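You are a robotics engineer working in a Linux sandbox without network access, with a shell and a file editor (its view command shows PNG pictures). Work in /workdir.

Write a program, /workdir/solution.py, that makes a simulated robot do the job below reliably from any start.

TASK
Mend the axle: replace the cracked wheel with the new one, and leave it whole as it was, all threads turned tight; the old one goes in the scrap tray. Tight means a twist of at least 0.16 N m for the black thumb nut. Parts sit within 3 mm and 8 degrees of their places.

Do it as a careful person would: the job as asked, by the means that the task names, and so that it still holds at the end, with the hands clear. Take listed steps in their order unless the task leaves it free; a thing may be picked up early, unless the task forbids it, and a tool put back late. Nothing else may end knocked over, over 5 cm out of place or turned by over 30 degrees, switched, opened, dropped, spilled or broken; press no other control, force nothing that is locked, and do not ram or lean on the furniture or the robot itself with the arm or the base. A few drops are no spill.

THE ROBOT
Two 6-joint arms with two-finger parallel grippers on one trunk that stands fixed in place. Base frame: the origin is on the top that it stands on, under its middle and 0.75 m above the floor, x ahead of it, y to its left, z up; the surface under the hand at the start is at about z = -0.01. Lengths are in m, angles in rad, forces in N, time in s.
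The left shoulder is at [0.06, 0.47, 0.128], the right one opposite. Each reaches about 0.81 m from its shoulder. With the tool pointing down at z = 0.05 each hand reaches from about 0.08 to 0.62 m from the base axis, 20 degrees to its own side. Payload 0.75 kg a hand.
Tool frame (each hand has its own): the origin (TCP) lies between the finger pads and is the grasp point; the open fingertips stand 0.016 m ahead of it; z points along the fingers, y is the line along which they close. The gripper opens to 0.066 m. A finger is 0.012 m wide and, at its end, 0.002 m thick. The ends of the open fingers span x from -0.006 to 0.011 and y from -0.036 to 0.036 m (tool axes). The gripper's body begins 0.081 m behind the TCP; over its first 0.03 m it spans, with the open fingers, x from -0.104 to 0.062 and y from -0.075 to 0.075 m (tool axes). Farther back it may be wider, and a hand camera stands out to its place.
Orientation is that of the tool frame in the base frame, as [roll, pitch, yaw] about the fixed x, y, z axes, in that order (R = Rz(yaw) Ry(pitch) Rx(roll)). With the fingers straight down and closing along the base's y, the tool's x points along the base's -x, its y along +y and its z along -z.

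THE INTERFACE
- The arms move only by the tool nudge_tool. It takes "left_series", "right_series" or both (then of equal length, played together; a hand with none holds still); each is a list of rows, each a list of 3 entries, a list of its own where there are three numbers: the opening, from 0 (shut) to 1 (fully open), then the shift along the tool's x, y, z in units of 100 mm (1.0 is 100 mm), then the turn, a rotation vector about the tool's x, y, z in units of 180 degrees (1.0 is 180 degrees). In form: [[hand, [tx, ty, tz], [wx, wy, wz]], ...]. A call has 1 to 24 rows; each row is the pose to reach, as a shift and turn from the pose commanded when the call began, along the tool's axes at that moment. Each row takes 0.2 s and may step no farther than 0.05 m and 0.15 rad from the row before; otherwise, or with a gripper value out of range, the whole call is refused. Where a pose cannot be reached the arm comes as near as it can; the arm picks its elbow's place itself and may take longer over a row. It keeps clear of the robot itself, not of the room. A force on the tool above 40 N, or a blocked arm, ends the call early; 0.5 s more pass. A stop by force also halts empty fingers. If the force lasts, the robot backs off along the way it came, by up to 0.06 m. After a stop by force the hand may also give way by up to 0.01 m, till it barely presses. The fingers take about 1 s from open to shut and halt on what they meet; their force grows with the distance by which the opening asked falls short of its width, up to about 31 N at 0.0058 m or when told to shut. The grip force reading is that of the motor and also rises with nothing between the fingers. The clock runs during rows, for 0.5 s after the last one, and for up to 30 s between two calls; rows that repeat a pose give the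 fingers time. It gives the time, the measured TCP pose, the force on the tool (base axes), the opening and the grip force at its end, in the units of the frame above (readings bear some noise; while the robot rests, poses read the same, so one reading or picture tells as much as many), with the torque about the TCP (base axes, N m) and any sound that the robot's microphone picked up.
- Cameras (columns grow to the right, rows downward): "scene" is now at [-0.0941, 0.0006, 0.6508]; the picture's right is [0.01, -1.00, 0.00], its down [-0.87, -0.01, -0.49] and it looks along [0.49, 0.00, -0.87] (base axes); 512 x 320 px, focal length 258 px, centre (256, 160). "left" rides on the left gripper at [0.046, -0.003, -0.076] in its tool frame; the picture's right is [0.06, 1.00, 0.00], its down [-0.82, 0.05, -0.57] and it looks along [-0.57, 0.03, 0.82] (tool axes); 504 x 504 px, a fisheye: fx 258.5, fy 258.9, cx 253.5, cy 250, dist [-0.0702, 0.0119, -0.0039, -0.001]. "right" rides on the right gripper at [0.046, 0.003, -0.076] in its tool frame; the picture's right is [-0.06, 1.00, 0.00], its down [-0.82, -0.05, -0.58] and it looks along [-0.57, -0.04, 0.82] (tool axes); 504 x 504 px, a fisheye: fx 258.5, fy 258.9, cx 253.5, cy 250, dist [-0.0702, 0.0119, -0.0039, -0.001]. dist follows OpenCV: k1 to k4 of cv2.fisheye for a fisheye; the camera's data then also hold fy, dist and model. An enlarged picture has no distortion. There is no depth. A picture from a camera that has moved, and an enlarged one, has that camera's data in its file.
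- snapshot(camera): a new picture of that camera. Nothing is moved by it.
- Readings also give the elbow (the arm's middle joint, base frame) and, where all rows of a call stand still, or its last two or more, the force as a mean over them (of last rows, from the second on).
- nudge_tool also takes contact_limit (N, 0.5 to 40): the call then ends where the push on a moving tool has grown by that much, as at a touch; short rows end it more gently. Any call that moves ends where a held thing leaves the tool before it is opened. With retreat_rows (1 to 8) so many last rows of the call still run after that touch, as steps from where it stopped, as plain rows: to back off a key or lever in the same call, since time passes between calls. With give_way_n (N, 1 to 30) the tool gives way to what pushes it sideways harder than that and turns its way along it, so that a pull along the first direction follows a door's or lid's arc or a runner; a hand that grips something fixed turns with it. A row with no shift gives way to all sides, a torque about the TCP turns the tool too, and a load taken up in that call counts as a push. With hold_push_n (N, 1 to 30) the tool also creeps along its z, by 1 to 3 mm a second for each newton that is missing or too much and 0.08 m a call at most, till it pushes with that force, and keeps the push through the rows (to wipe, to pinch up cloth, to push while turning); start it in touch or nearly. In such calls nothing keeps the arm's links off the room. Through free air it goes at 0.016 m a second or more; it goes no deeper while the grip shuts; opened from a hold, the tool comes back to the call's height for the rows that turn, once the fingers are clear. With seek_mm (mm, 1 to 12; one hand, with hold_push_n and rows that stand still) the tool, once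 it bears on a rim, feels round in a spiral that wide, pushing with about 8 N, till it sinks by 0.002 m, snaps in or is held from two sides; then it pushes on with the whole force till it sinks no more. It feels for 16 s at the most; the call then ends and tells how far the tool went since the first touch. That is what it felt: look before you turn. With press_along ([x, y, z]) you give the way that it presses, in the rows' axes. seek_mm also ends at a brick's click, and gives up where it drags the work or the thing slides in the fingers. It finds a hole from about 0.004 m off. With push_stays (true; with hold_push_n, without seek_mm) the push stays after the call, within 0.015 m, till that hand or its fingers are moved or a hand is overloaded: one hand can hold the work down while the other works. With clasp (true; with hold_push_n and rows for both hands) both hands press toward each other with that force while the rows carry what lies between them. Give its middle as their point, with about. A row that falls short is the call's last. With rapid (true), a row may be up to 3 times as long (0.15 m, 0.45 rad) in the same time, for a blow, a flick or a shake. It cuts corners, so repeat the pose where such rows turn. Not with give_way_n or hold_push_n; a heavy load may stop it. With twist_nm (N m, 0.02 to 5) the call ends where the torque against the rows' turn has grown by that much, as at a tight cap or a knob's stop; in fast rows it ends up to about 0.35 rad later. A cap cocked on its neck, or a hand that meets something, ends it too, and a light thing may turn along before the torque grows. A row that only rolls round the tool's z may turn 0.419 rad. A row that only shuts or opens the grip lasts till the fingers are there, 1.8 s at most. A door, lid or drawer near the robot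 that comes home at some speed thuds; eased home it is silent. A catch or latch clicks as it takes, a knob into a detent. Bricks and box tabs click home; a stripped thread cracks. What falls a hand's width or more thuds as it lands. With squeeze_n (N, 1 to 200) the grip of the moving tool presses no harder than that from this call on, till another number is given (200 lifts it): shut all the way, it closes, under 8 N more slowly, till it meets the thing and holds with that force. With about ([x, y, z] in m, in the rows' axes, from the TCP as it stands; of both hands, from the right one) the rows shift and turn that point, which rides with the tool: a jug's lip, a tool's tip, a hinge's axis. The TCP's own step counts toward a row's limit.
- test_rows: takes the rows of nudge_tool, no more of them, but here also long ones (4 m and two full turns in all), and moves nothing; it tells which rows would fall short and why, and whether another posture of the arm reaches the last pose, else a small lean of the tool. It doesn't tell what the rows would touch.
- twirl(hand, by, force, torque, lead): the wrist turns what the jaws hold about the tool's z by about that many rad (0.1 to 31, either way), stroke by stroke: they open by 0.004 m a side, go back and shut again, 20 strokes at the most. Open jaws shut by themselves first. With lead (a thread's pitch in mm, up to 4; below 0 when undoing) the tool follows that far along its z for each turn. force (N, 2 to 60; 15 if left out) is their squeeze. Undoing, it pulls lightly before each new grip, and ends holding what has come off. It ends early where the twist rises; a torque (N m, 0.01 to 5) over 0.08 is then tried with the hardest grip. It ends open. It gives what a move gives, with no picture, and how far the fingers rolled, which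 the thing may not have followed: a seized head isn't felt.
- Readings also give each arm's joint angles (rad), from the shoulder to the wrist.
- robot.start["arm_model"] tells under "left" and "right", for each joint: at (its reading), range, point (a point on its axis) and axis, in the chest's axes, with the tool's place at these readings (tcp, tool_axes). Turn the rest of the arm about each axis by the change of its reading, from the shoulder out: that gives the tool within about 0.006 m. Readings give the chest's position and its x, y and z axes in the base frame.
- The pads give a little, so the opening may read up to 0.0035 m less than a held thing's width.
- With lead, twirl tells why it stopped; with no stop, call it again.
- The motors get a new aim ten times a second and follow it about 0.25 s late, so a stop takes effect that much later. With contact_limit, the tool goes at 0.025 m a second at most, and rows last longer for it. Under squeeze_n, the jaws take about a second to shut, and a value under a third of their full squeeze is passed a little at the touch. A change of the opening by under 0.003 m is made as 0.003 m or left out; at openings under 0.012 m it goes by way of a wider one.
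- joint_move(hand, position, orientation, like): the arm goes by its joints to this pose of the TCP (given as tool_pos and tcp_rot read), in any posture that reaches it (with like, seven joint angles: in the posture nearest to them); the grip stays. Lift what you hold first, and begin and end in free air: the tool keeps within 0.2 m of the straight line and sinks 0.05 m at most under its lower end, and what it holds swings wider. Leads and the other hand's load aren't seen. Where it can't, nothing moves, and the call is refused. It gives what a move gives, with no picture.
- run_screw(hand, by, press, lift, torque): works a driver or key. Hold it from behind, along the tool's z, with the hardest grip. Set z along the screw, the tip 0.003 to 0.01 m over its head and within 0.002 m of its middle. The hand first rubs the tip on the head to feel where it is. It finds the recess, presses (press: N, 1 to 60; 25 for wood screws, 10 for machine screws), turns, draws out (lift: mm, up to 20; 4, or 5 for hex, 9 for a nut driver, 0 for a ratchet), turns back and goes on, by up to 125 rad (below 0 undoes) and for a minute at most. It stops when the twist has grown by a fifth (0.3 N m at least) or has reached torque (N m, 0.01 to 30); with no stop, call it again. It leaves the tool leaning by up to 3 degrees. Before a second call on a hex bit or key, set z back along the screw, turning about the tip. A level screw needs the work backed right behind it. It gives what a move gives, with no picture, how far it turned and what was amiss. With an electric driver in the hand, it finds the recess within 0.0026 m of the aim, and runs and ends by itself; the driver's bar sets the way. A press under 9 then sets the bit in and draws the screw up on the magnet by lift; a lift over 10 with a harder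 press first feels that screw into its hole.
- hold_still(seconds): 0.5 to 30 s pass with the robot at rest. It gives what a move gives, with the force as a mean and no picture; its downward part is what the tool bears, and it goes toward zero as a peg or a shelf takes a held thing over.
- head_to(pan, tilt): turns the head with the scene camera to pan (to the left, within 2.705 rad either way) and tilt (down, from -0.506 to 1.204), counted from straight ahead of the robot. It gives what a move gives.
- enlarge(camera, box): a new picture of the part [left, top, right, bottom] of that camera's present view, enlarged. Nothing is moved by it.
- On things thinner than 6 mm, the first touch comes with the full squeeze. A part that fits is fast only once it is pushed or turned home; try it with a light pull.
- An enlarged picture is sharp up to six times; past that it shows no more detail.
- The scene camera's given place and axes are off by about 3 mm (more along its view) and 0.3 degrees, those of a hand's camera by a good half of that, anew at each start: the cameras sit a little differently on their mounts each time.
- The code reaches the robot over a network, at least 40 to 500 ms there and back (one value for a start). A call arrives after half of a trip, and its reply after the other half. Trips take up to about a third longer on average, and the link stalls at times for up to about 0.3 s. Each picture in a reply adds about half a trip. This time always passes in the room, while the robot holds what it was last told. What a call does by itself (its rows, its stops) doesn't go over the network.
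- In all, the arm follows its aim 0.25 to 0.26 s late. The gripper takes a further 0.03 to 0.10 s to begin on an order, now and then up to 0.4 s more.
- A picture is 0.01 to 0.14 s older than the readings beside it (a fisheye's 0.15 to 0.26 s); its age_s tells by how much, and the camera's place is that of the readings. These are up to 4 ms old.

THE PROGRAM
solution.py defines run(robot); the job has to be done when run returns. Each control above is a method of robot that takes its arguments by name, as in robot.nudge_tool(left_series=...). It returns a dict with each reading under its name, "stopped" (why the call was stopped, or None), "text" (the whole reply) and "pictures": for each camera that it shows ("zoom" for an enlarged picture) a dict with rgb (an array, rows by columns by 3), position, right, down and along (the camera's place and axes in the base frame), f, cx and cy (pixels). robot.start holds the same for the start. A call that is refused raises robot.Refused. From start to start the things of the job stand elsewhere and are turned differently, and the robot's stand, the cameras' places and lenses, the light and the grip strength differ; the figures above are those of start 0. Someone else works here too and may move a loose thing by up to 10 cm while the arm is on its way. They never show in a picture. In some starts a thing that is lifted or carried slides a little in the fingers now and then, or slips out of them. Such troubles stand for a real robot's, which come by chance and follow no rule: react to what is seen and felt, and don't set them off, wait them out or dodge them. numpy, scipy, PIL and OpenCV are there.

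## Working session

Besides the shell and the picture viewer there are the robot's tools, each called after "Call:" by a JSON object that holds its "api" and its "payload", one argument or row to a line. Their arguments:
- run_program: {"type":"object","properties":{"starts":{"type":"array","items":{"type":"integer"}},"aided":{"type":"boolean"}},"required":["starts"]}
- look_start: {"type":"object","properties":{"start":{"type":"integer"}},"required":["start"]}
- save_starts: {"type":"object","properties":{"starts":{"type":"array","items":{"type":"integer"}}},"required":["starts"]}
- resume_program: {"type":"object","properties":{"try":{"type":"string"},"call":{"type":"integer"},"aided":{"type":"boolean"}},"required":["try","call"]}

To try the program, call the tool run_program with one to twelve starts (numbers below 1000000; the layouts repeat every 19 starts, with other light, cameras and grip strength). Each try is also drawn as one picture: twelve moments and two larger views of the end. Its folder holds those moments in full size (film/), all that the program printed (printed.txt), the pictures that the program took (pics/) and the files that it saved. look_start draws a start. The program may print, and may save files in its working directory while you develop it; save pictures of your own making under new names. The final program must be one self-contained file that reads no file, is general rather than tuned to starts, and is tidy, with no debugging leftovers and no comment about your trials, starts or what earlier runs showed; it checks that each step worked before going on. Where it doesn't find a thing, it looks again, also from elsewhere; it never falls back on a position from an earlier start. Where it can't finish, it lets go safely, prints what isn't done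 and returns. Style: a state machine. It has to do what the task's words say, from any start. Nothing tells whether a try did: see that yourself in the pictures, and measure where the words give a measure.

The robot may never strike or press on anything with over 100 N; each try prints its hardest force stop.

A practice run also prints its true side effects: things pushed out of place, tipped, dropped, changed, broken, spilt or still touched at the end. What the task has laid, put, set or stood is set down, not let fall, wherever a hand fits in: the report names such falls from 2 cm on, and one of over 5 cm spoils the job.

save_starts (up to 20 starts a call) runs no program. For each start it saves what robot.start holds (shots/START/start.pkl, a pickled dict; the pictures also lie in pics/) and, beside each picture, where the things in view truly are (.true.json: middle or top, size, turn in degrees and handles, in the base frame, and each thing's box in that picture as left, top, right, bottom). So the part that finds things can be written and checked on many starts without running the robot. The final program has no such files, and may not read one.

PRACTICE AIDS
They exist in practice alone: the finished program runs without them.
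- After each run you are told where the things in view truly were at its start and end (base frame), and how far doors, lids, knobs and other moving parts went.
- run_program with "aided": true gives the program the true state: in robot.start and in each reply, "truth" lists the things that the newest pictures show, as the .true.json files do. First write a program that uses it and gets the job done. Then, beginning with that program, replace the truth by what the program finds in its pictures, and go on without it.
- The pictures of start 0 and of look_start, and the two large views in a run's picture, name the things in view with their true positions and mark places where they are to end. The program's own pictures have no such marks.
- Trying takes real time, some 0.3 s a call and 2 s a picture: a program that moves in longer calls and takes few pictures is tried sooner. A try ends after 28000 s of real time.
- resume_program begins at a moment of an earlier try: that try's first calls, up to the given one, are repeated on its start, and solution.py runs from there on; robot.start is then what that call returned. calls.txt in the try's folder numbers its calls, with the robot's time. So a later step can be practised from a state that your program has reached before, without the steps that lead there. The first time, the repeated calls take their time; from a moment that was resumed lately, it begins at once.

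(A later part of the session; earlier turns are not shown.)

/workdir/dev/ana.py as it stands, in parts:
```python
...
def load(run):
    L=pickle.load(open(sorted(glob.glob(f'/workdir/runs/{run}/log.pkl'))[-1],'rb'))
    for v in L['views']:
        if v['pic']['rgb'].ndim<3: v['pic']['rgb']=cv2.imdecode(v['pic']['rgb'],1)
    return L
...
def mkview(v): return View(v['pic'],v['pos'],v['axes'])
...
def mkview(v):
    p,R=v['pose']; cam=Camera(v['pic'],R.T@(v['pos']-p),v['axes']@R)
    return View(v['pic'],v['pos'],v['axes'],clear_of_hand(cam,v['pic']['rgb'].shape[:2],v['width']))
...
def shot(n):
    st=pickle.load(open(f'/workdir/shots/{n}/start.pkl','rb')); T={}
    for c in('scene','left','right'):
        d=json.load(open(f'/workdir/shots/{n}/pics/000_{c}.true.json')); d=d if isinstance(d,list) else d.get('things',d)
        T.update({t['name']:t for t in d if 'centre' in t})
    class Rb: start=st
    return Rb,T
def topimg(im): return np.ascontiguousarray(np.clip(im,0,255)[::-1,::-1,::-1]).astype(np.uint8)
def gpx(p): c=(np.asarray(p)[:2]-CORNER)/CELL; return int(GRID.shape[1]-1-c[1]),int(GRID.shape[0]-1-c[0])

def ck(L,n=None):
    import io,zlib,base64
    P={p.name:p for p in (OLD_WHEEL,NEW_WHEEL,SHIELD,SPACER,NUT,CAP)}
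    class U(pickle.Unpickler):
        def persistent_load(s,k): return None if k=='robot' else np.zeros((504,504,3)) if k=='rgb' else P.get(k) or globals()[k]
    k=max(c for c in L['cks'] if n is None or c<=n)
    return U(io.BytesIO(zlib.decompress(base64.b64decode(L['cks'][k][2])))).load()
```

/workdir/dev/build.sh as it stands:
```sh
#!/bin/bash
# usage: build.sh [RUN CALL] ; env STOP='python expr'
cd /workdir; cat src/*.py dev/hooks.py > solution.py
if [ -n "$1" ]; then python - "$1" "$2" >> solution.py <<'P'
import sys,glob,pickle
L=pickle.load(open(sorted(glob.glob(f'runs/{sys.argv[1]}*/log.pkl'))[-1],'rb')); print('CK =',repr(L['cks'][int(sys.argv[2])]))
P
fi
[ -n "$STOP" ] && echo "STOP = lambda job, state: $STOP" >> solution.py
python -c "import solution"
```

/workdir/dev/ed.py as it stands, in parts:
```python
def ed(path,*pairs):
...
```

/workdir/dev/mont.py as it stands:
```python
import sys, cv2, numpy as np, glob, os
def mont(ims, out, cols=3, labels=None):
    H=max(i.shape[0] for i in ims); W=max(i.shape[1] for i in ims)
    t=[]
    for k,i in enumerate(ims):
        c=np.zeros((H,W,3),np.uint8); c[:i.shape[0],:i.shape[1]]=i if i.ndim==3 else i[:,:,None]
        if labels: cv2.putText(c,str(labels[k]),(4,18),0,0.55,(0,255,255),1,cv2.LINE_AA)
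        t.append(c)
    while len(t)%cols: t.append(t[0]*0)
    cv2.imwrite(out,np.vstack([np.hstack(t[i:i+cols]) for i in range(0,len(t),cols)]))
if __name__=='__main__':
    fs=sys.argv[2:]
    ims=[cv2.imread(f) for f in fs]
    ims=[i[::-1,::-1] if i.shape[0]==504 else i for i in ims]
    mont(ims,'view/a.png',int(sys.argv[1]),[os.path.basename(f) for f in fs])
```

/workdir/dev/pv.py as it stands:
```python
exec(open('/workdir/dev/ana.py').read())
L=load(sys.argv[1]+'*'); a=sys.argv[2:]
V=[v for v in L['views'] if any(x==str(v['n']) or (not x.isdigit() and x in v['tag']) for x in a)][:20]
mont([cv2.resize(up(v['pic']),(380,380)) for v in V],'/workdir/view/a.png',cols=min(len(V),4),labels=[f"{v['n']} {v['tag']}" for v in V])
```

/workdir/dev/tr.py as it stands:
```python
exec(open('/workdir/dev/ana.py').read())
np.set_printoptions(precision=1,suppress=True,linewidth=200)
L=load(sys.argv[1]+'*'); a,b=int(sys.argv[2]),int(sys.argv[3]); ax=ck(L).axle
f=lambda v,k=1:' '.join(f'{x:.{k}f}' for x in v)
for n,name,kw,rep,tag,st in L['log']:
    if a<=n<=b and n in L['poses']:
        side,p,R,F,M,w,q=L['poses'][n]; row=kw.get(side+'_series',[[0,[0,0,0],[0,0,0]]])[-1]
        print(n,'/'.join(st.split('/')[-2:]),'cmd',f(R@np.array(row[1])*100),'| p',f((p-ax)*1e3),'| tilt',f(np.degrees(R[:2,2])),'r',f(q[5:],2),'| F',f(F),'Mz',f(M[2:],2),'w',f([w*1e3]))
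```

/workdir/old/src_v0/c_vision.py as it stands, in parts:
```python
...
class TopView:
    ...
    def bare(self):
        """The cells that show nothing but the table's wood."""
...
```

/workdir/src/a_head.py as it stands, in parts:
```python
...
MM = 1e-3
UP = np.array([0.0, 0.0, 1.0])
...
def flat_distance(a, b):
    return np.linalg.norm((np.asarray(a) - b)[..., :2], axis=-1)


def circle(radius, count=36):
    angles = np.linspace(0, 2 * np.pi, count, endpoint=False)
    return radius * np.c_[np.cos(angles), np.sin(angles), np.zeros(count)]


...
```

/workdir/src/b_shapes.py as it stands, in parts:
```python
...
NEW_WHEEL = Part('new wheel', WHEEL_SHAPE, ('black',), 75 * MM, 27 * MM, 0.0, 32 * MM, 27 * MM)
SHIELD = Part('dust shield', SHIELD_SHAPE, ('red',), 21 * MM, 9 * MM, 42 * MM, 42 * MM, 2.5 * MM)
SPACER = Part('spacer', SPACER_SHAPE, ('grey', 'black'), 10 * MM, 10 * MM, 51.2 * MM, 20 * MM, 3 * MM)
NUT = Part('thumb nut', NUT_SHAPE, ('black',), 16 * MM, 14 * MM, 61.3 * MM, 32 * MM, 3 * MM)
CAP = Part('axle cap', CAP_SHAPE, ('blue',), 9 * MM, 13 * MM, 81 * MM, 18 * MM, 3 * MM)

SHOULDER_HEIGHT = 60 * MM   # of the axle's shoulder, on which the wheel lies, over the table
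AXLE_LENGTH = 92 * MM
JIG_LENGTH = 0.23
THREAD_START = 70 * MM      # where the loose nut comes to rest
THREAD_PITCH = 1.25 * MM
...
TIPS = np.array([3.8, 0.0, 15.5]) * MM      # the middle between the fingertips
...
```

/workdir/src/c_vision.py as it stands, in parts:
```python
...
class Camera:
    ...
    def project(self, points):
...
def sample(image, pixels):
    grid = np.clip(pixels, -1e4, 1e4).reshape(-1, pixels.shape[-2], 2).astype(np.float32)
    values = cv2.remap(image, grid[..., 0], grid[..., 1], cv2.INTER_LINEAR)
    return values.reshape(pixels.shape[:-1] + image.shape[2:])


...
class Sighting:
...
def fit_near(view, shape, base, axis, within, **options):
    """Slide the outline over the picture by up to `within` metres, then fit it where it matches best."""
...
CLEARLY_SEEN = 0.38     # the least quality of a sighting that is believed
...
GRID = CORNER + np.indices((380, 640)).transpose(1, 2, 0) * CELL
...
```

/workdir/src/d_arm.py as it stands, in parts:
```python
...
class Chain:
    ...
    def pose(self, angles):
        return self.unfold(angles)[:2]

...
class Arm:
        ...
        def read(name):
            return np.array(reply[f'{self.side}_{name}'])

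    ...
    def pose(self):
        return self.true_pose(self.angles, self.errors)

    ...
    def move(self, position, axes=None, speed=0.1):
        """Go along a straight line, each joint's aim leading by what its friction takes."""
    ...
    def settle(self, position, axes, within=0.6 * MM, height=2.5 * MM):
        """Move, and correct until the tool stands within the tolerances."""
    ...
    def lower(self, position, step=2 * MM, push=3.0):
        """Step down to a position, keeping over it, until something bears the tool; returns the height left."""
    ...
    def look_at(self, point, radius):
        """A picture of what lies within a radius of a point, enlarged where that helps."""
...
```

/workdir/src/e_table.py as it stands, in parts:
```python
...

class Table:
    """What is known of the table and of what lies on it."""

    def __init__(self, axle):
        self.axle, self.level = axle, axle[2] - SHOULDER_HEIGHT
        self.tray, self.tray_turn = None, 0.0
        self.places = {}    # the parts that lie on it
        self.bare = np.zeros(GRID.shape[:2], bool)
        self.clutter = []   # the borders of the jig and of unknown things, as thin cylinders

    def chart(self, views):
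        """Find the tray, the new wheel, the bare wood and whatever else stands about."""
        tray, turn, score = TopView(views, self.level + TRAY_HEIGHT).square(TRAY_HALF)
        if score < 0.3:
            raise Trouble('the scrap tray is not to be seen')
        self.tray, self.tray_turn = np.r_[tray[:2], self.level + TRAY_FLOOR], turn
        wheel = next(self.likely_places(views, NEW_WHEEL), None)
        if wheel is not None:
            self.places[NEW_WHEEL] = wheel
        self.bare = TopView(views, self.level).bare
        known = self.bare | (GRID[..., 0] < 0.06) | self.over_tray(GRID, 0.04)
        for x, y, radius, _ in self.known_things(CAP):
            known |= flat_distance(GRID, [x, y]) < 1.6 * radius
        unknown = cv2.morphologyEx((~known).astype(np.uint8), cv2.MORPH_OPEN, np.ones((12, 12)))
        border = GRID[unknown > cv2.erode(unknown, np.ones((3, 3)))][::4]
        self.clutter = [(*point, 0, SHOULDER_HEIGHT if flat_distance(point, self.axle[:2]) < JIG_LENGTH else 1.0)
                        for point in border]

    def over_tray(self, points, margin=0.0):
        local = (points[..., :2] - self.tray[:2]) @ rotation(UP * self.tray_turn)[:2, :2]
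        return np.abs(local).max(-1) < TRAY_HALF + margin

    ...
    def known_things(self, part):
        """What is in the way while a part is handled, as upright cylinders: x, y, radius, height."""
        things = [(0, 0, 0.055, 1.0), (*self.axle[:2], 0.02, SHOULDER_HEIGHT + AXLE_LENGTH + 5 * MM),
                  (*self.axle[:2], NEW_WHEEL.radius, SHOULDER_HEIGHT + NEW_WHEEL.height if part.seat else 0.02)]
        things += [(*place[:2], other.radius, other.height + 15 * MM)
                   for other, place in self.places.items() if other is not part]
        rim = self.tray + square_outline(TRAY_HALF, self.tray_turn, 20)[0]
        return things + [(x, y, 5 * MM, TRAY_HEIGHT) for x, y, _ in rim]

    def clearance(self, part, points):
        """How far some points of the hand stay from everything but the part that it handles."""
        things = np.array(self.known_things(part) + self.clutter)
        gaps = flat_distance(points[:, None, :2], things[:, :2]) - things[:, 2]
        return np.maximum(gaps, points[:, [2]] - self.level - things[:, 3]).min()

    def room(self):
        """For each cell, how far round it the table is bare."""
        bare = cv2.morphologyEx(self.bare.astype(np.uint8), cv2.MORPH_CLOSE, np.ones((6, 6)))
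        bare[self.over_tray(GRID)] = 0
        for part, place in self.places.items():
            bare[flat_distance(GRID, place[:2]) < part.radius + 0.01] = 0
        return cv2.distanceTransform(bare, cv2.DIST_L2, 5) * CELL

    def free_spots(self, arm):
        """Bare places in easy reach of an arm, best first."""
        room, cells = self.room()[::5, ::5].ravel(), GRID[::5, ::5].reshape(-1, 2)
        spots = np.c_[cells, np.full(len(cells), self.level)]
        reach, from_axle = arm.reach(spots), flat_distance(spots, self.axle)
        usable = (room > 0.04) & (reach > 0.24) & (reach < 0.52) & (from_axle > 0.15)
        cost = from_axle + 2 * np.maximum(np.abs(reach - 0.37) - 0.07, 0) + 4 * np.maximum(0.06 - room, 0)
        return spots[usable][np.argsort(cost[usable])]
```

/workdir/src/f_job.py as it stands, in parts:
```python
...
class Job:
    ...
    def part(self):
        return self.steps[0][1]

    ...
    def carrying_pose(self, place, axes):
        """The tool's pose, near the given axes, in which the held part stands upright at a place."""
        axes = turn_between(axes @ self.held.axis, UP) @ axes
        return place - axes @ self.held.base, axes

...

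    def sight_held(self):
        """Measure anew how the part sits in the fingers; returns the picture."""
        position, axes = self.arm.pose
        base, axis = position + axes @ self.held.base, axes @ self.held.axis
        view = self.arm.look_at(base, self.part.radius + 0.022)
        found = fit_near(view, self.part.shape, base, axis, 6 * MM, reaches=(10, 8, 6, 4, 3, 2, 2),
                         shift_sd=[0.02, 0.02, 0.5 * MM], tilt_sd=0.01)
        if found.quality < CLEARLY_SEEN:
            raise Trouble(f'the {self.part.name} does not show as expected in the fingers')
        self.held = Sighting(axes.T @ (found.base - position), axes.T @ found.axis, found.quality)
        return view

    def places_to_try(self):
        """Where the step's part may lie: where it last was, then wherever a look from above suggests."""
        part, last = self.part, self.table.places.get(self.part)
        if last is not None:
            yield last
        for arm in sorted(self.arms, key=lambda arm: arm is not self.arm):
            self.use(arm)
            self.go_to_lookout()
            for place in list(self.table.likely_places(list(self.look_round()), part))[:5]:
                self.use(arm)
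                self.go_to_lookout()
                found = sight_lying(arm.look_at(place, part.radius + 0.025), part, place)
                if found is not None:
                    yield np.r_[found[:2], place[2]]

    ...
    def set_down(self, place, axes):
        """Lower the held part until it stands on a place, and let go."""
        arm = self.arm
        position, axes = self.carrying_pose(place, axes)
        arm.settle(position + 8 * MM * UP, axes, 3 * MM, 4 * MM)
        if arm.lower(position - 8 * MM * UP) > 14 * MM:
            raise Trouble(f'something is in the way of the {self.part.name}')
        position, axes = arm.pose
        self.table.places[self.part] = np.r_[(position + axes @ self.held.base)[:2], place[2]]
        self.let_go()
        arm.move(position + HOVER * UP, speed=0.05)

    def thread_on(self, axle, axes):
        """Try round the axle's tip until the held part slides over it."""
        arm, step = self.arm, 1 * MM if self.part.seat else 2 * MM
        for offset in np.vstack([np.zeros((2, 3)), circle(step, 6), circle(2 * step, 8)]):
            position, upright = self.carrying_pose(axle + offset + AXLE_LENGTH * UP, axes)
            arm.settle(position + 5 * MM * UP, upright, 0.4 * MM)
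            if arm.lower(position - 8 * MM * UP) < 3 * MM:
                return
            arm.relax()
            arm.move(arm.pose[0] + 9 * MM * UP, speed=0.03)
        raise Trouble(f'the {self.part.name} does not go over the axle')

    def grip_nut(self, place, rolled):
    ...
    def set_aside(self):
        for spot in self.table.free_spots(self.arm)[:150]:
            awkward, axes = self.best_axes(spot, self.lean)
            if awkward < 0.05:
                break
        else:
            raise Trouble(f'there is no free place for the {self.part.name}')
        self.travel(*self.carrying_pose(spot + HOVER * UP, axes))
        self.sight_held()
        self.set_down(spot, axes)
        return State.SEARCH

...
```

```bash
cd /workdir && python dev/tr.py 022 55 100
```

```text
55 inspect/set_opening cmd 0.0 0.0 0.0 | p 67.3 -279.0 287.2 | tilt 0.1 -0.0 r 0.02 | F 0.2 0.7 2.8 Mz -0.08 w 66.0
56 travel/move cmd -214.9 130.8 -160.2 | p -23.8 -56.4 120.0 | tilt -0.3 -0.3 r 0.02 | F -1.2 -6.1 -1.6 Mz -0.04 w 66.0
58 travel/move cmd 24.4 56.9 -1.9 | p 2.6 3.6 120.6 | tilt -0.4 -0.6 r 0.02 | F -3.7 -8.9 -2.8 Mz -0.02 w 66.0
59 grip_part/set_opening cmd 0.0 0.0 0.0 | p 2.7 4.6 120.5 | tilt -0.1 -0.5 r 0.02 | F -0.4 -1.7 -0.2 Mz -0.01 w 34.1
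60 settle/move cmd -1.8 -2.7 -16.0 | p 1.9 4.7 100.4 | tilt -0.2 -0.5 r 0.02 | F 4.5 7.6 1.5 Mz -0.03 w 34.1
61 settle/correct cmd -0.1 -0.7 2.9 | p 1.6 4.2 101.2 | tilt -0.3 -0.6 r 0.02 | F 3.3 7.6 1.2 Mz -0.01 w 34.1
62 settle/correct cmd 0.1 -0.3 2.3 | p 1.2 2.5 102.9 | tilt -0.3 -0.9 r 0.02 | F 2.4 7.1 0.1 Mz -0.06 w 34.1
63 settle/correct cmd 0.4 0.9 -0.0 | p -0.3 2.4 103.0 | tilt -0.3 -0.9 r 0.02 | F 0.2 1.8 -1.4 Mz -0.03 w 34.1
64 settle/correct cmd 1.6 1.1 -0.0 | p 1.1 3.4 103.0 | tilt 0.0 -0.6 r 0.02 | F 2.2 2.6 -0.6 Mz -0.09 w 34.1
65 lower/correct cmd 0.4 0.2 -2.0 | p 1.5 4.5 103.0 | tilt 0.2 -0.3 r 0.02 | F 1.9 4.1 0.0 Mz -0.02 w 34.1
66 lower/press cmd -0.2 -0.4 -2.0 | p 2.0 5.6 103.1 | tilt 0.3 -0.1 r 0.02 | F 3.0 6.4 1.2 Mz -0.04 w 34.1
67 lower/press cmd -0.2 -0.4 -2.0 | p 2.0 5.1 100.4 | tilt 0.3 -0.2 r 0.02 | F 3.5 8.4 0.6 Mz -0.06 w 34.1
68 grip/set_opening cmd 0.0 0.0 0.0 | p 2.4 4.9 100.2 | tilt 0.3 -0.2 r 0.02 | F 3.0 5.0 -0.9 Mz -0.05 w 16.1
69 pull/relax cmd 2.6 3.9 14.2 | p 2.4 4.9 100.2 | tilt 0.3 -0.2 r 0.02 | F -0.7 -2.3 -10.1 Mz -0.02 w 16.1
70 pull/relax cmd 0.7 1.5 8.0 | p 2.5 4.9 100.3 | tilt 0.3 -0.2 r 0.02 | F -0.1 -2.5 -15.4 Mz 0.01 w 16.1
71 pull/relax cmd 0.6 1.1 8.2 | p 4.2 9.3 123.3 | tilt 1.6 2.6 r 0.02 | F -0.7 -0.7 -3.2 Mz -0.02 w 16.1
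73 travel/move cmd -55.3 187.0 15.4 | p -162.3 -87.2 130.1 | tilt -0.0 0.4 r 2.15 | F 0.8 6.5 1.7 Mz 0.09 w 16.1
74 travel/move cmd 0.5 -4.5 -129.6 | p -163.6 -86.7 5.2 | tilt -0.1 0.2 r 2.15 | F 0.5 -0.2 0.5 Mz 0.04 w 16.1
76 settle/move cmd 2.8 -1.2 -42.1 | p -162.2 -86.1 -36.0 | tilt -0.1 0.2 r 2.15 | F -0.4 1.6 2.7 Mz 0.03 w 16.1
77 lower/correct cmd 0.4 -0.3 -2.0 | p -161.0 -86.3 -37.8 | tilt -0.1 0.3 r 2.14 | F 0.1 0.5 1.8 Mz -0.02 w 16.1
78 lower/correct cmd -0.4 -0.1 -2.0 | p -160.2 -87.2 -39.4 | tilt 0.2 0.4 r 2.15 | F 1.2 1.9 2.3 Mz 0.03 w 16.1
79 lower/correct cmd -0.9 0.5 -2.0 | p -161.9 -88.0 -41.8 | tilt -0.2 0.3 r 2.15 | F -0.2 -0.4 3.3 Mz 0.01 w 16.1
80 lower/correct cmd 0.2 1.1 -2.0 | p -161.7 -86.1 -41.7 | tilt -0.2 0.8 r 2.15 | F -0.2 -0.6 6.7 Mz 0.03 w 16.1
81 let_go/relax cmd -0.3 2.8 7.4 | p -162.0 -87.3 -41.8 | tilt -0.3 0.5 r 2.15 | F 0.5 2.6 -2.3 Mz -0.02 w 16.1
82 let_go/set_opening cmd 0.0 0.0 0.0 | p -162.5 -86.5 -41.8 | tilt -0.3 0.7 r 2.15 | F -0.4 1.2 -2.8 Mz 0.01 w 34.1
83 set_down/move cmd 1.1 4.5 55.8 | p -161.6 -88.0 9.3 | tilt -0.2 0.4 r 2.15 | F 0.6 -1.9 -3.7 Mz -0.02 w 34.1
84 search/set_opening cmd 0.0 0.0 0.0 | p -162.3 -86.9 10.0 | tilt -0.4 0.7 r 2.15 | F -0.9 0.4 -2.8 Mz -0.06 w 66.0
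86 inspect/set_opening cmd 0.0 0.0 0.0 | p -162.3 -86.9 10.0 | tilt -0.4 0.7 r 2.15 | F -0.4 0.8 -2.6 Mz -0.01 w 66.0
87 travel/move cmd 0.2 2.1 118.0 | p -161.8 -89.4 127.5 | tilt -0.4 0.7 r 2.15 | F -0.3 0.1 -3.0 Mz 0.02 w 66.0
88 travel/move cmd -67.7 129.3 -11.0 | p -24.4 -56.4 123.0 | tilt -0.1 -0.2 r 0.02 | F -3.0 -5.7 -1.5 Mz -0.04 w 66.0
90 travel/move cmd 22.5 54.3 -1.9 | p 1.2 -0.2 123.3 | tilt -0.1 -0.2 r 0.02 | F -3.6 -7.9 -3.5 Mz -0.04 w 66.0
91 approach_nut/set_opening cmd 0.0 0.0 0.0 | p 1.5 0.9 123.7 | tilt -0.0 -0.0 r 0.02 | F -0.6 -0.7 0.1 Mz -0.06 w 48.0
92 settle/move cmd -2.2 -2.9 -41.8 | p 0.9 -0.2 83.5 | tilt 0.1 0.2 r 0.02 | F 1.2 3.3 2.9 Mz -0.02 w 48.0
93 let_go/relax cmd -0.0 1.9 2.6 | p 1.0 0.1 83.5 | tilt 0.1 0.3 r 0.02 | F 0.2 -1.0 -1.1 Mz 0.02 w 48.0
94 let_go/set_opening cmd 0.0 0.0 0.0 | p 1.0 0.1 83.5 | tilt 0.1 0.3 r 0.02 | F -0.8 -0.7 0.2 Mz 0.02 w 48.0
95 grip_nut/roll cmd 0.0 0.0 0.0 | p 1.0 -0.0 83.5 | tilt 0.1 0.2 r 2.70 | F 0.2 -0.5 -0.9 Mz 0.10 w 48.0
96 grip/set_opening cmd 0.0 0.0 0.0 | p -0.5 0.6 83.3 | tilt -0.1 0.2 r 2.70 | F -1.7 -3.0 -0.8 Mz 0.09 w 30.1
97 unscrew/roll cmd 0.0 0.0 0.0 | p -1.5 0.2 83.4 | tilt -0.2 0.1 r 1.91 | F -0.8 2.3 5.3 Mz -0.09 w 30.1
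98 unscrew/roll cmd -0.0 -0.0 1.1 | p 0.6 0.2 84.1 | tilt 0.1 0.3 r -2.69 | F -1.7 -2.4 1.0 Mz -0.11 w 30.1
99 let_go/relax cmd -0.2 0.6 -0.5 | p 0.6 0.2 84.1 | tilt 0.1 0.3 r -2.69 | F -0.1 0.0 3.0 Mz 0.01 w 30.1
100 let_go/set_opening cmd 0.0 0.0 0.0 | p 0.8 0.9 84.1 | tilt 0.2 0.4 r -2.69 | F 0.4 0.6 0.9 Mz -0.04 w 48.0
```

```bash
cd /workdir && cat > /tmp/a.py <<'E'
exec(open('dev/ana.py').read())
L=load('022*'); job=ck(L,54)
V=[mkview(v) for v in L['views'] if 40<v['n']<=54]
ims=[]
for h in (0.012,):
    pts=np.dstack([GRID,np.full(GRID.shape[:2],job.table.level+h)])
    for v in (V[2],V[5]):
        px=v.project(pts); im=sample(v.image,px)*(sample(v.clear,px)[...,None]>.99); im=topimg(im)
        cv2.circle(im,gpx(job.axle),3,(0,0,255),-1)
        for r in (50,100): cv2.circle(im,gpx(job.axle),r,(0,0,255),1)
        ims.append(cv2.resize(im[20:360,120:520],None,fx=2,fy=2))
cv2.imwrite('view/a.png',np.hstack(ims))
for n in range(19):
    Rb,T=shot(n)
    if n==0: print({k:{a:b for a,b in t.items() if a!='box'} for k,t in T.items()})
E
time python /tmp/a.py
```

```text
{'new wheel': {'name': 'new wheel', 'centre': [0.363, 0.14, 0.011], 'size': [0.151, 0.151, 0.042], 'yaw': 133.0, 'tilt': 0, 'foot_top_z': [-0.01, 0.032]}, 'red dust shield': {'name': 'red dust shield', 'centre': [0.267, -0.027, 0.097], 'size': [0.042, 0.042, 0.009], 'yaw': -98.0, 'tilt': 0, 'foot_top_z': [0.092, 0.101]}, 'black thumb nut': {'name': 'black thumb nut', 'centre': [0.267, -0.027, 0.119], 'size': [0.032, 0.032, 0.014], 'yaw': -98.0, 'tilt': 0, 'foot_top_z': [0.112, 0.126]}, 'blue axle cap': {'name': 'blue axle cap', 'centre': [0.267, -0.027, 0.139], 'size': [0.018, 0.018, 0.015], 'yaw': -98.0, 'tilt': 0, 'foot_top_z': [0.131, 0.146]}, 'cracked wheel': {'name': 'cracked wheel', 'centre':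 [0.267, -0.027, 0.071], 'size': [0.151, 0.151, 0.042], 'yaw': -98.0, 'tilt': 0, 'foot_top_z': [0.05, 0.092]}, 'scrap tray': {'name': 'scrap tray', 'centre': [0.233, -0.217, 0.006], 'size': [0.2, 0.2, 0.032], 'yaw': -116.0, 'tilt': 0, 'foot_top_z': [-0.01, 0.022]}, 'wheel leaflet': {'name': 'wheel leaflet', 'centre': [0.631, 0.058, 0.123], 'size': [0.42, 0.193, 0.265], 'yaw': -89.0, 'tilt': 0, 'foot_top_z': [-0.01, 0.255]}}
real	0m0.902s
user	0m0.988s
sys	0m0.111s
```

View /workdir/view/a.png

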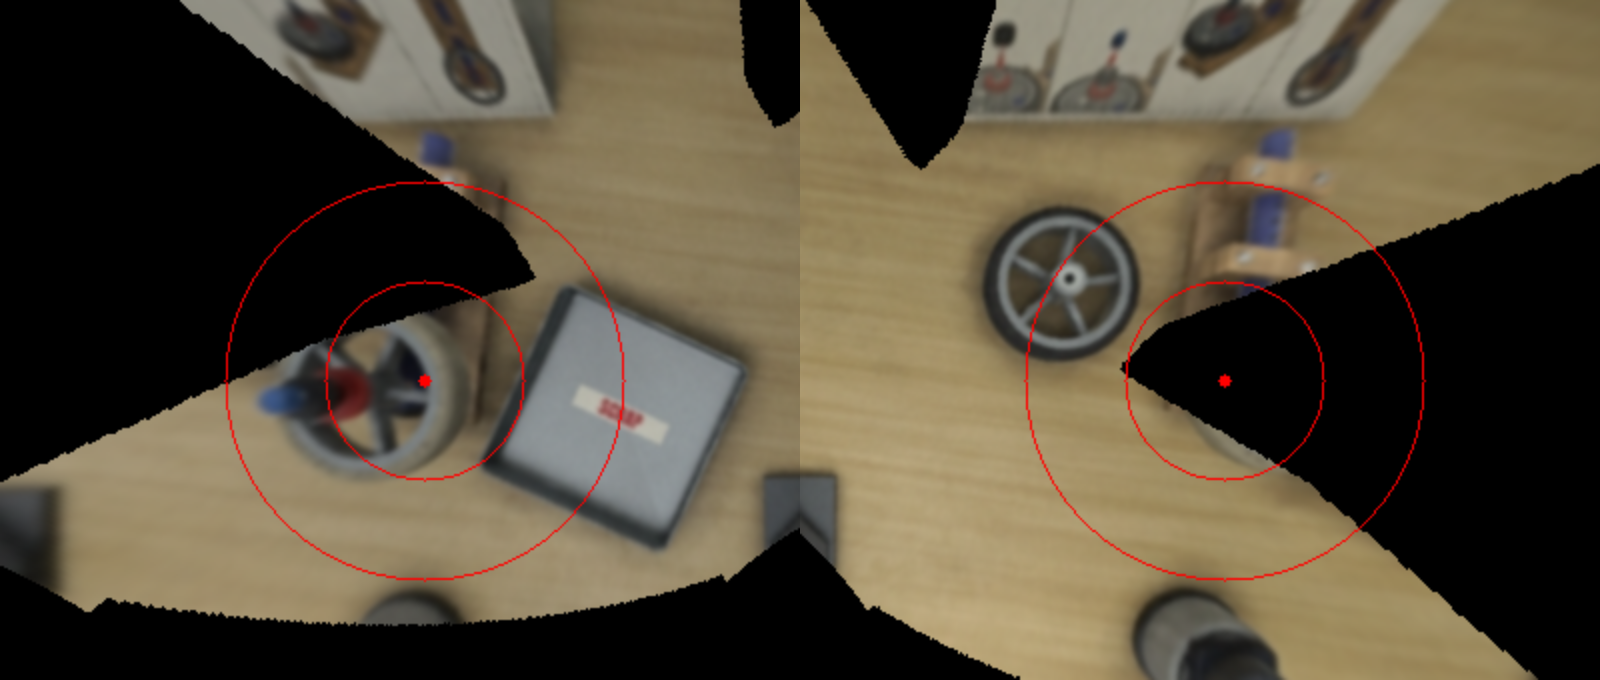

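```bash
cd /workdir && cat dev/ed.py && cat > /tmp/e.py <<'E'
exec(open('dev/ed.py').read())
ed('src/b_shapes.py',
"42 * MM, 42 * MM, 2.5 * MM)","42 * MM, 42 * MM, 1 * MM)",
"20 * MM, 3 * MM)","20 * MM, 1.5 * MM)",
"32 * MM, 3 * MM)","32 * MM, 2 * MM)",
"18 * MM, 3 * MM)","18 * MM, 1.5 * MM)",
"JIG_LENGTH = 0.23\n","JIG_LENGTH, JIG_HALF = 0.22, 0.06    # of the board that holds the axle's blue leg\n")
ed('src/e_table.py',
"""        self.clutter = []   # the borders of the jig and of unknown things, as thin cylinders
""","""        self.jig = []       # points along its middle
        self.clutter = []   # points on the borders of unknown things
""",
"""Find the tray, the new wheel, the bare wood""","""Find the tray, the jig, the new wheel, the bare wood""",
"""        wheel = next(self""","""        self.jig = self.axle + np.outer(np.linspace(0, JIG_LENGTH - JIG_HALF / 2, 7), jig_direction(views, self.axle))
        wheel = next(self""",
("        border = GRID[unknown","    def over_tray"),
"""        self.clutter = GRID[unknown > cv2.erode(unknown, np.ones((3, 3)))][::4]

""",
"""        things += [(*place[:2], other.radius""","""        things += [(x, y, JIG_HALF, SHOULDER_HEIGHT) for x, y, _ in self.jig]
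        things += [(*place[:2], other.radius""",
"self.known_things(part) + self.clutter)","self.known_things(part) + [(x, y, 0, 1.0) for x, y in self.clutter])",
"""        for part, place in self.places.items():
            bare[flat_distance(GRID, place[:2]) < part.radius + 0.01] = 0
""","""        for x, y, radius, _ in self.known_things(part):
            bare[flat_distance(GRID, [x, y]) < radius + 0.01] = 0
""",
"def room(self):","def room(self, part):",
"def free_spots(self, arm):","def free_spots(self, part, arm):",
"self.room()[::5","self.room(part)[::5",
"""class Table:""",'''def jig_direction(views, axle):
    """Which way the blue leg runs from the axle."""
    ways, score = circle(1.0, 120), 0
    points = axle - 25 * MM * UP + ways[:, None] * np.linspace(0.09, JIG_LENGTH, 40)[:, None]
    for view in views:
        pixels = view.project(points)
        _, g, b = np.moveaxis(sample(view.image, pixels), -1, 0)
        score = score + (np.clip((b - g) / (b + g + 20) - 0.05, 0, 0.2) * sample(view.clear, pixels)).sum(1)
    return ways[score.argmax()]


class Table:''')
ed('src/f_job.py',
("    def sight_held(self):","    def places_to_try"),
'''    def sight_held(self):
        """Measure anew how the part sits in the fingers, where it may have slid."""
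        position, axes = self.arm.pose
        base, axis = position + axes @ self.held.base, axes @ self.held.axis
        view, found = self.arm.look_at(base, self.part.radius + 0.022), Sighting(base, axis, CLEARLY_SEEN)
        for slid in np.array([0, 3, -3, 6, 9, -6]) * MM:
            fit = fit_near(view, self.part.shape, base - slid * UP, axis, 6 * MM, reaches=(12, 10, 8, 6, 4, 3, 2, 2),
                           shift_sd=[0.02, 0.02, 5 * MM], tilt_sd=0.05)
            found = max(found, fit, key=lambda sighting: sighting.quality)
            if found.quality > 0.7:
                break
        self.held = Sighting(axes.T @ (found.base - position), axes.T @ found.axis, found.quality)

''',
"""        position, axes = self.carrying_pose(place, axes)
        arm.settle(position + 8 * MM * UP, axes, 3 * MM, 4 * MM)
        if arm.lower(position - 8 * MM * UP) > 14 * MM:
""","""        position, axes = self.carrying_pose(place, axes)
        position = position + max(0.0, (place - position - axes @ TIPS)[2]) * UP
        arm.settle(position + 8 * MM * UP, axes, 3 * MM, 4 * MM)
        if arm.lower(position - 8 * MM * UP) > 16 * MM:
""",
"self.table.free_spots(self.arm)","self.table.free_spots(self.part, self.arm)",
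"""            arm.move(arm.pose[0] + 9 * MM * UP, speed=0.03)
""","""            arm.move(arm.pose[0] + 9 * MM * UP, speed=0.03)
            self.sight_held()
""")
E
python /tmp/e.py; STOP='job.effort>12' dev/build.sh
```

```text
def ed(path,*pairs):
    s=open('/workdir/'+path).read()
    for a,b in zip(pairs[::2],pairs[1::2]):
        if isinstance(a,tuple):
            i=s.index(a[0]); j=s.index(a[1],i+1) if a[1] else len(s); s=s[:i]+b+s[j:]
        else:
            assert s.count(a)==1,(s.count(a),a); s=s.replace(a,b)
    open('/workdir/'+path,'w').write(s)
```

Call:
{"api": "run_program", "payload": {
  "starts": [0],
  "aided": true
}}

```text
start 0: the program ran to its end; ended at 794 s after 680 calls; force stops 0; side effects: rw shield is still touched; picture: runs/023_start0/film.png
truly, at the start (base frame, m): new wheel middle [0.363, 0.14, 0.011], turned 133.0 degrees; red dust shield middle [0.267, -0.027, 0.097], turned -98.0 degrees; black thumb nut middle [0.267, -0.027, 0.119], turned -98.0 degrees; blue axle cap middle [0.267, -0.027, 0.139], turned -98.0 degrees; cracked wheel middle [0.267, -0.027, 0.071], turned -98.0 degrees; scrap tray top [0.233, -0.217, -0.006], turned -116.0 degrees; scrap tray middle [0.233, -0.217, 0.006], turned -116.0 degrees; wheel leaflet middle [0.631, 0.058, 0.123], turned -89.0 degrees
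truly, at the end (base frame, m): new wheel middle [0.267, -0.027, 0.071], turned 113.0 degrees; red dust shield middle [0.267, -0.026, 0.114], turned -100.0 degrees; steel spacer middle [0.037, -0.165, -0.005], turned -125.0 degrees; black thumb nut middle [0.43, -0.221, -0.003], turned 19.0 degrees; blue axle cap middle [0.09, -0.109, -0.002], turned 146.0 degrees; cracked wheel middle [0.233, -0.217, 0.015], turned -108.0 degrees; scrap tray top [0.233, -0.217, -0.006], turned -116.0 degrees; scrap tray middle [0.233, -0.217, 0.006], turned -116.0 degrees; wheel leaflet middle [0.631, 0.058, 0.123], turned -89.0 degrees
0 at [ 388.2 -301.3   -4.2] yaw 0.0
[381] t=550 PICK_UP dust shield
    [388] lower left -0.8 [ 1.3 -0.5  2.7]
    [391] held [ 3.   0.1 16.1] [-0.3  0. ] 0.9 w 39.7
[391] t=561 PUT_ON dust shield
    [394] held [ 3.1  0.1 16. ] [0.5 0.4] 0.87 w 39.7
    [399] axle [ 0.2 -0.6  0.8]
    [409] lower left -1.4 [3.2 8.9 1.2]
    [419] lower left 22.3 [0.8 3.7 6.1]
[419] t=588 LIFT_OFF dust shield
    [427] held [ 3.1  0.  16.1] [-0.4  0.2] 0.87 w 39.7
[427] t=593 PUT_ON dust shield
    [429] held [ 3.2  0.1 15.9] [0.2 0.2] 0.87 w 39.7
    [431] axle [ 0.2 -0.4  0.8]
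    [437] lower left 7.8 [2.8 6.  5.3]
    [440] held [ 3.1  0.1 16.1] [-0.  -0.1] 0.86 w 39.7
    [455] lower left -2.3 [1.4 2.8 1.8]
    [463] lower left 22.4 [ 0.4  0.8 10.3]
[463] t=622 LIFT_OFF dust shield
    [471] held [ 3.1  0.  16. ] [0.1 0.2] 0.88 w 39.7
[471] t=628 PUT_ON dust shield
    [473] held [ 3.1  0.1 16. ] [0.2 0.1] 0.87 w 39.7
    [475] axle [ 0.4 -0.7  0.8]
    [492] lower left -1.1 [2.4 6.4 2. ]
    [504] lower left 22.6 [-0.2  2.4 12.4]
[504] t=654 LIFT_OFF dust shield
    [512] held [ 3.1  0.1 16. ] [-0.3  0.4] 0.87 w 39.7
[512] t=660 PUT_ON dust shield
    [515] held [ 3.1  0.1 16. ] [0.1 0.1] 0.88 w 39.7
    [517] axle [ 0.2 -0.5  0.8]
    [526] lower left 0.6 [2.7 6.8 2. ]
    [537] lower left 22.6 [ 0.6  3.7 10.7]
[537] t=680 LIFT_OFF dust shield
    [545] held [ 3.1  0.1 16. ] [-0.2 -0.6] 0.85 w 39.7
[545] t=685 PUT_ON dust shield
    [547] held [ 3.1  0.1 16. ] [-0.  0.] 0.87 w 39.7
    [549] axle [ 0.4 -0.6  0.6]
    [554] lower left 8.3 [-0.7  1.6  7.1]
    [557] held [ 3.   0.1 16.1] [-0.1  0.3] 0.85 w 39.7
    [574] lower left 0.5 [0.  1.4 2.8]
    [583] lower left 22.8 [-2.   1.6 11.5]
[583] t=716 LIFT_OFF dust shield
    [591] held [ 3.1  0.1 16. ] [-0.  -0.3] 0.87 w 39.7
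[591] t=721 PUT_ON dust shield
    [593] held [ 3.1  0.1 16. ] [0.  0.1] 0.87 w 39.7
    [595] axle [ 0.5 -0.6  0.7]
    [600] lower left 7.9 [3.2 6.  5.4]
    [603] held [ 3.1  0.1 16. ] [-0.2  0.3] 0.88 w 39.7
    [607] lower left 8.0 [2.1 6.1 6.1]
    [610] held [ 3.   0.1 16.1] [-0.1  0.3] 0.87 w 39.7
    [618] lower left 9.1 [-1.5 -1.6  5.4]
    [621] held [ 3.1  0.1 16. ] [-0.2  0.3] 0.88 w 39.7
    [634] lower left 8.4 [1.8 5.2 8.6]
    [637] held [ 3.   0.1 16.1] [0.1 0.3] 0.88 w 39.7
    [654] lower left 8.1 [ 1.8  2.2 10.3]
    [657] held [ 3.   0.1 16.1] [0.4 0.3] 0.87 w 39.7
    [671] lower left 0.7 [1.1 0.7 2.9]
    [680] lower left 22.5 [ 0.   2.  12.6]
END 680 793.6 steps left 4
```

```bash
cd /workdir && cut -c1-150 runs/023_start0/printed.txt | awk '/^\[381\]/{exit} {print}' | grep -v "lower left" | tail -n +8; python dev/tr.py 023 392 440; python dev/pv.py 023 394 399 427 440
```

```text
    [57] on axle (array([ 0.7,  0.1, 82.1]), 0.7)
[57] t=114 GRIP_ON_AXLE axle cap
    [57] plan right lean 0.0 at [257.7 -27.8 136.6] yaw 0.0
  <72 grip_on_axle/pull/relax>  heard: pop
[72] t=130 LIFT_OFF axle cap
    [74] held [ 5.3  0.1 12.9] [-0.5 -1.3] 0.8 w 15.8
[74] t=131 SET_ASIDE axle cap
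    [78] held [ 5.3  0.1 13. ] [ 0.2 -0.2] 0.81 w 15.8
[86] t=151 SEARCH axle cap
    [86] plan right lean 0.0 at [  80.9 -110.3   -5.5] yaw -2.5
[88] t=153 INSPECT thumb nut
    [93] axle [ 0.  -0.7  0.3]
    [93] on axle (array([ 0. , -0.7, 62.6]), 1.0)
[93] t=164 UNSCREW thumb nut
[155] t=290 LIFT_OFF thumb nut
    [159] held [-1.4  0.  14.5] [-1.1 -1.2] 0.8 w 29.8
[159] t=293 SET_ASIDE thumb nut
    [163] held [-1.4 -0.  14.5] [-0.5 -0.2] 0.73 w 29.8
[172] t=316 SEARCH thumb nut
    [172] plan right lean 0.0 at [ 420.6 -220.6   -5.5] yaw 0.0
[174] t=318 INSPECT spacer
    [178] axle [-0.1 -0.5  0.2]
    [178] on axle (array([-0.1, -0.5, 51.7]), 0.3)
[178] t=324 GRIP_ON_AXLE spacer
    [178] plan right lean 0.0 at [256.9 -28.4 106.2] yaw 0.0
[188] t=337 LIFT_OFF spacer
    [195] held [ 4.3  0.2 14.8] [-0.7 -1.4] 0.83 w 17.7
[195] t=342 SET_ASIDE spacer
    [198] held [ 4.2  0.1 17.5] [-0.1 -0. ] 0.88 w 17.7
[206] t=358 SEARCH spacer
    [206] plan right lean 0.0 at [  30.1 -169.7   -5.5] yaw -1.1
[208] t=360 INSPECT dust shield
    [212] axle [ 0.2 -0.   0.2]
    [212] on axle (array([ 0.2, -0. , 42.2]), -0.0)
[212] t=366 GRIP_ON_AXLE dust shield
    [212] plan right lean 0.0 at [257.2 -28.   96.7] yaw 0.0
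[222] t=379 LIFT_OFF dust shield
    [230] held [ 5.3 -0.  13.8] [-0.9 -1.3] 0.88 w 39.7
[230] t=385 SET_ASIDE dust shield
    [233] held [ 5.2  0.  14.1] [-0.2 -0.1] 0.87 w 39.7
[241] t=401 SEARCH dust shield
    [241] plan right lean 0.0 at [ 389.9 -300.1   -5.5] yaw 0.0
[243] t=403 INSPECT cracked wheel
    [247] axle [ 0.4  0.  -0. ]
    [247] on axle (array([0.5, 0.3, 0.3]), 0.3)
[247] t=410 GRIP_ON_AXLE cracked wheel
    [247] plan right lean 0.0 at [257.5 -27.7  54.8] yaw 0.0
[257] t=424 LIFT_OFF cracked wheel
    [269] held [ 4.7  0.1 41.4] [-0.2 -0.3] 0.8 w 30.7
[269] t=433 SCRAP cracked wheel
    [272] held [ 4.7  0.1 41.4] [-0.  0.] 0.84 w 30.7
[293] t=457 SEARCH cracked wheel
    [293] plan right lean 0.0 at [ 224.6 -218.6   -1.5] yaw 0.0
[295] t=459 SEARCH new wheel
    [297] plan left lean 0.2 at [354.  140.   -5.5] yaw 0.0
[301] t=470 PICK_UP new wheel
    [312] held [10.6  0.2 43.1] [ 0.2 -0.2] 0.9 w 31.6
[312] t=483 PUT_ON new wheel
    [315] held [10.6  0.2 43.2] [-0.1 -0.2] 0.88 w 31.6
    [321] axle [0. 0. 0.]
[372] t=535 INSPECT new wheel
    [376] axle [-0.6  0.7 -0. ]
    [376] on axle (array([-0.1,  0.5,  0.5]), 0.5)
[376] t=540 SEARCH dust shield
    [377] plan right lean 0.0 at [ 388.2 -301.3   -4.2] yaw 0.0
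392 travel/move cmd 3.8 2.1 120.3 | p 135.6 -271.1 125.1 | tilt -1.2 -0.7 r 0.04 | F -0.4 -1.0 -4.5 Mz 0.04 w 39.7
393 travel/move cmd -288.6 120.2 -6.6 | p 0.0 4.7 123.1 | tilt -1.1 -1.5 r 0.03 | F -4.1 -9.0 -3.0 Mz -0.12 w 39.7
395 settle/move cmd 1.3 -3.7 -5.0 | p 1.0 4.6 110.3 | tilt -0.8 -1.7 r 0.02 | F 3.7 8.8 2.2 Mz -0.07 w 39.7
396 settle/correct cmd 0.5 -1.0 4.6 | p -0.0 1.8 110.8 | tilt -1.0 -2.3 r 0.02 | F 0.0 -1.1 -4.2 Mz -0.06 w 39.7
397 settle/correct cmd 1.2 1.1 4.0 | p 0.7 1.8 114.5 | tilt -0.8 -2.4 r 0.02 | F -1.4 -1.1 -3.7 Mz -0.03 w 39.7
398 settle/correct cmd 0.6 1.1 -0.0 | p 1.8 2.9 114.9 | tilt -0.6 -2.2 r 0.02 | F -0.1 -0.5 -2.5 Mz 0.00 w 39.7
400 lower/correct cmd -0.1 -0.3 -2.0 | p 2.4 4.3 115.0 | tilt -0.5 -1.8 r 0.02 | F 0.9 1.8 -0.8 Mz 0.01 w 39.7
401 lower/correct cmd -0.5 -1.3 -2.0 | p 2.4 4.4 115.0 | tilt -0.4 -1.7 r 0.02 | F 2.3 5.7 0.2 Mz -0.02 w 39.7
402 lower/press cmd -0.1 -0.3 -1.9 | p 2.9 3.4 114.9 | tilt -0.3 -1.9 r 0.02 | F 1.1 2.0 -1.1 Mz 0.03 w 39.7
403 lower/correct cmd -0.8 -0.7 -2.0 | p 2.6 3.6 113.2 | tilt -0.3 -1.9 r 0.02 | F 3.9 8.5 2.2 Mz 0.03 w 39.7
404 lower/correct cmd -0.6 -0.8 -2.0 | p 1.8 2.1 110.7 | tilt -0.6 -2.4 r 0.02 | F 4.2 8.8 0.4 Mz 0.02 w 39.7
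405 lower/correct cmd -0.1 0.3 -2.0 | p 1.9 2.1 109.0 | tilt -0.5 -2.3 r 0.02 | F 3.8 8.2 1.3 Mz 0.01 w 39.7
406 lower/correct cmd -0.2 0.3 -2.0 | p 1.6 1.9 106.5 | tilt -0.6 -2.4 r 0.02 | F 4.0 8.2 1.6 Mz 0.00 w 39.7
407 lower/correct cmd 0.0 0.4 -2.0 | p 1.6 2.7 105.7 | tilt -0.6 -2.1 r 0.02 | F 4.5 8.4 3.0 Mz 0.02 w 39.7
408 lower/correct cmd 0.1 -0.2 -2.0 | p 1.0 2.9 103.6 | tilt -0.8 -2.1 r 0.02 | F 3.4 7.9 2.1 Mz 0.00 w 39.7
409 lower/correct cmd 0.5 -0.3 -2.0 | p 1.2 3.1 99.4 | tilt -0.8 -2.1 r 0.02 | F 3.2 8.9 1.2 Mz -0.02 w 39.7
410 lower/correct cmd 0.3 -0.5 -3.0 | p 1.0 1.3 97.2 | tilt -0.7 -2.3 r 0.02 | F 1.7 5.4 -2.4 Mz -0.04 w 39.7
411 lower/correct cmd 0.4 0.8 -3.0 | p 1.5 2.7 96.8 | tilt -0.5 -2.0 r 0.02 | F 3.3 7.1 1.5 Mz -0.02 w 39.7
412 lower/correct cmd 0.1 -0.2 -3.0 | p 1.3 2.6 93.6 | tilt -0.4 -1.9 r 0.02 | F 3.8 7.6 1.9 Mz -0.03 w 39.7
413 lower/correct cmd 0.2 -0.2 -3.0 | p 1.3 2.8 91.6 | tilt -0.4 -1.9 r 0.02 | F 3.1 6.9 0.8 Mz -0.06 w 39.7
414 lower/correct cmd 0.2 -0.2 -3.0 | p 1.8 2.6 88.9 | tilt -0.4 -1.9 r 0.01 | F 3.3 7.7 2.5 Mz -0.02 w 39.7
415 lower/correct cmd -0.1 -0.1 -3.0 | p 1.8 2.4 86.2 | tilt -0.3 -1.8 r 0.01 | F 3.1 7.7 1.3 Mz -0.04 w 39.7
416 lower/correct cmd -0.2 0.0 -3.0 | p 1.9 2.3 82.7 | tilt -0.3 -1.8 r 0.01 | F 2.9 7.7 1.5 Mz -0.03 w 39.7
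417 lower/correct cmd -0.2 0.1 -3.0 | p 1.7 2.2 81.2 | tilt -0.3 -1.8 r 0.01 | F 2.5 5.8 0.9 Mz 0.02 w 39.7
418 lower/correct cmd -0.0 0.1 -3.0 | p 1.7 2.5 79.2 | tilt -0.2 -1.6 r 0.02 | F 2.6 6.5 5.5 Mz 0.02 w 39.7
419 lower/correct cmd -0.0 -0.1 -3.0 | p 1.5 2.6 79.1 | tilt -0.2 -1.6 r 0.02 | F 0.8 3.7 6.1 Mz 0.03 w 39.7
420 lift_off/correct cmd 0.0 0.7 8.0 | p 1.5 2.0 79.1 | tilt -0.2 -1.8 r 0.02 | F -1.5 -1.9 -1.8 Mz 0.00 w 39.7
421 lift_off/correct cmd -0.0 1.1 8.0 | p 1.1 1.5 82.5 | tilt -0.3 -2.0 r 0.01 | F -1.9 -0.5 -3.3 Mz 0.00 w 39.7
422 lift_off/correct cmd 0.2 1.4 8.0 | p 1.2 2.2 90.7 | tilt -0.3 -1.9 r 0.02 | F -1.6 -1.8 -3.2 Mz -0.07 w 39.7
423 lift_off/correct cmd 0.1 0.9 8.0 | p 0.8 3.0 95.4 | tilt -0.5 -1.8 r 0.02 | F -1.0 -0.5 -3.0 Mz -0.08 w 39.7
424 lift_off/correct cmd 0.5 0.3 8.0 | p 0.9 2.9 102.0 | tilt -0.6 -1.8 r 0.01 | F 1.2 -0.7 -3.2 Mz -0.05 w 39.7
425 lift_off/correct cmd 0.4 0.3 8.0 | p 1.4 3.7 111.5 | tilt -0.3 -1.5 r 0.01 | F 0.9 -0.3 -2.3 Mz -0.05 w 39.7
426 lift_off/correct cmd 0.0 -0.3 8.0 | p 1.3 3.2 120.5 | tilt -0.3 -1.4 r 0.01 | F -0.6 -0.5 -2.7 Mz -0.08 w 39.7
428 travel/move cmd 0.7 -1.1 1.5 | p 1.1 3.0 126.6 | tilt -0.7 -1.3 r 0.02 | F -1.3 -1.4 -2.5 Mz 0.02 w 39.7
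430 settle/move cmd -0.6 -2.0 -15.0 | p 1.6 4.6 114.2 | tilt -0.6 -1.0 r 0.02 | F 4.3 9.0 1.7 Mz 0.02 w 39.7
432 settle/correct cmd 0.0 -1.5 0.0 | p 2.0 3.0 113.0 | tilt -0.6 -1.4 r 0.02 | F 3.4 9.9 0.8 Mz 0.05 w 39.7
433 lower/correct cmd -0.2 -0.2 -2.0 | p 2.4 2.5 113.1 | tilt -0.4 -1.6 r 0.02 | F 2.9 6.5 2.2 Mz 0.07 w 39.7
434 lower/press cmd -0.1 -0.3 -1.9 | p 2.1 2.1 112.4 | tilt -0.5 -1.7 r 0.02 | F 2.6 7.5 1.7 Mz 0.07 w 39.7
435 lower/correct cmd -0.3 0.4 -2.0 | p 1.8 1.5 109.0 | tilt -0.5 -1.7 r 0.02 | F 4.3 7.4 1.7 Mz 0.07 w 39.7
436 lower/correct cmd -0.1 0.8 -2.0 | p 1.5 2.8 108.4 | tilt -0.6 -1.4 r 0.02 | F 3.4 7.0 3.2 Mz 0.03 w 39.7
437 lower/correct cmd 0.1 -0.1 -2.0 | p 1.5 2.8 108.4 | tilt -0.7 -1.3 r 0.02 | F 2.8 6.0 5.3 Mz 0.01 w 39.7
438 thread_on/relax cmd -1.0 1.9 0.8 | p 1.5 2.8 108.4 | tilt -0.7 -1.3 r 0.02 | F -1.5 -2.7 0.8 Mz 0.01 w 39.7
439 thread_on/move cmd 0.5 1.1 11.4 | p 1.5 2.8 120.7 | tilt -0.6 -1.2 r 0.02 | F -4.2 -8.1 -3.7 Mz -0.04 w 39.7
```

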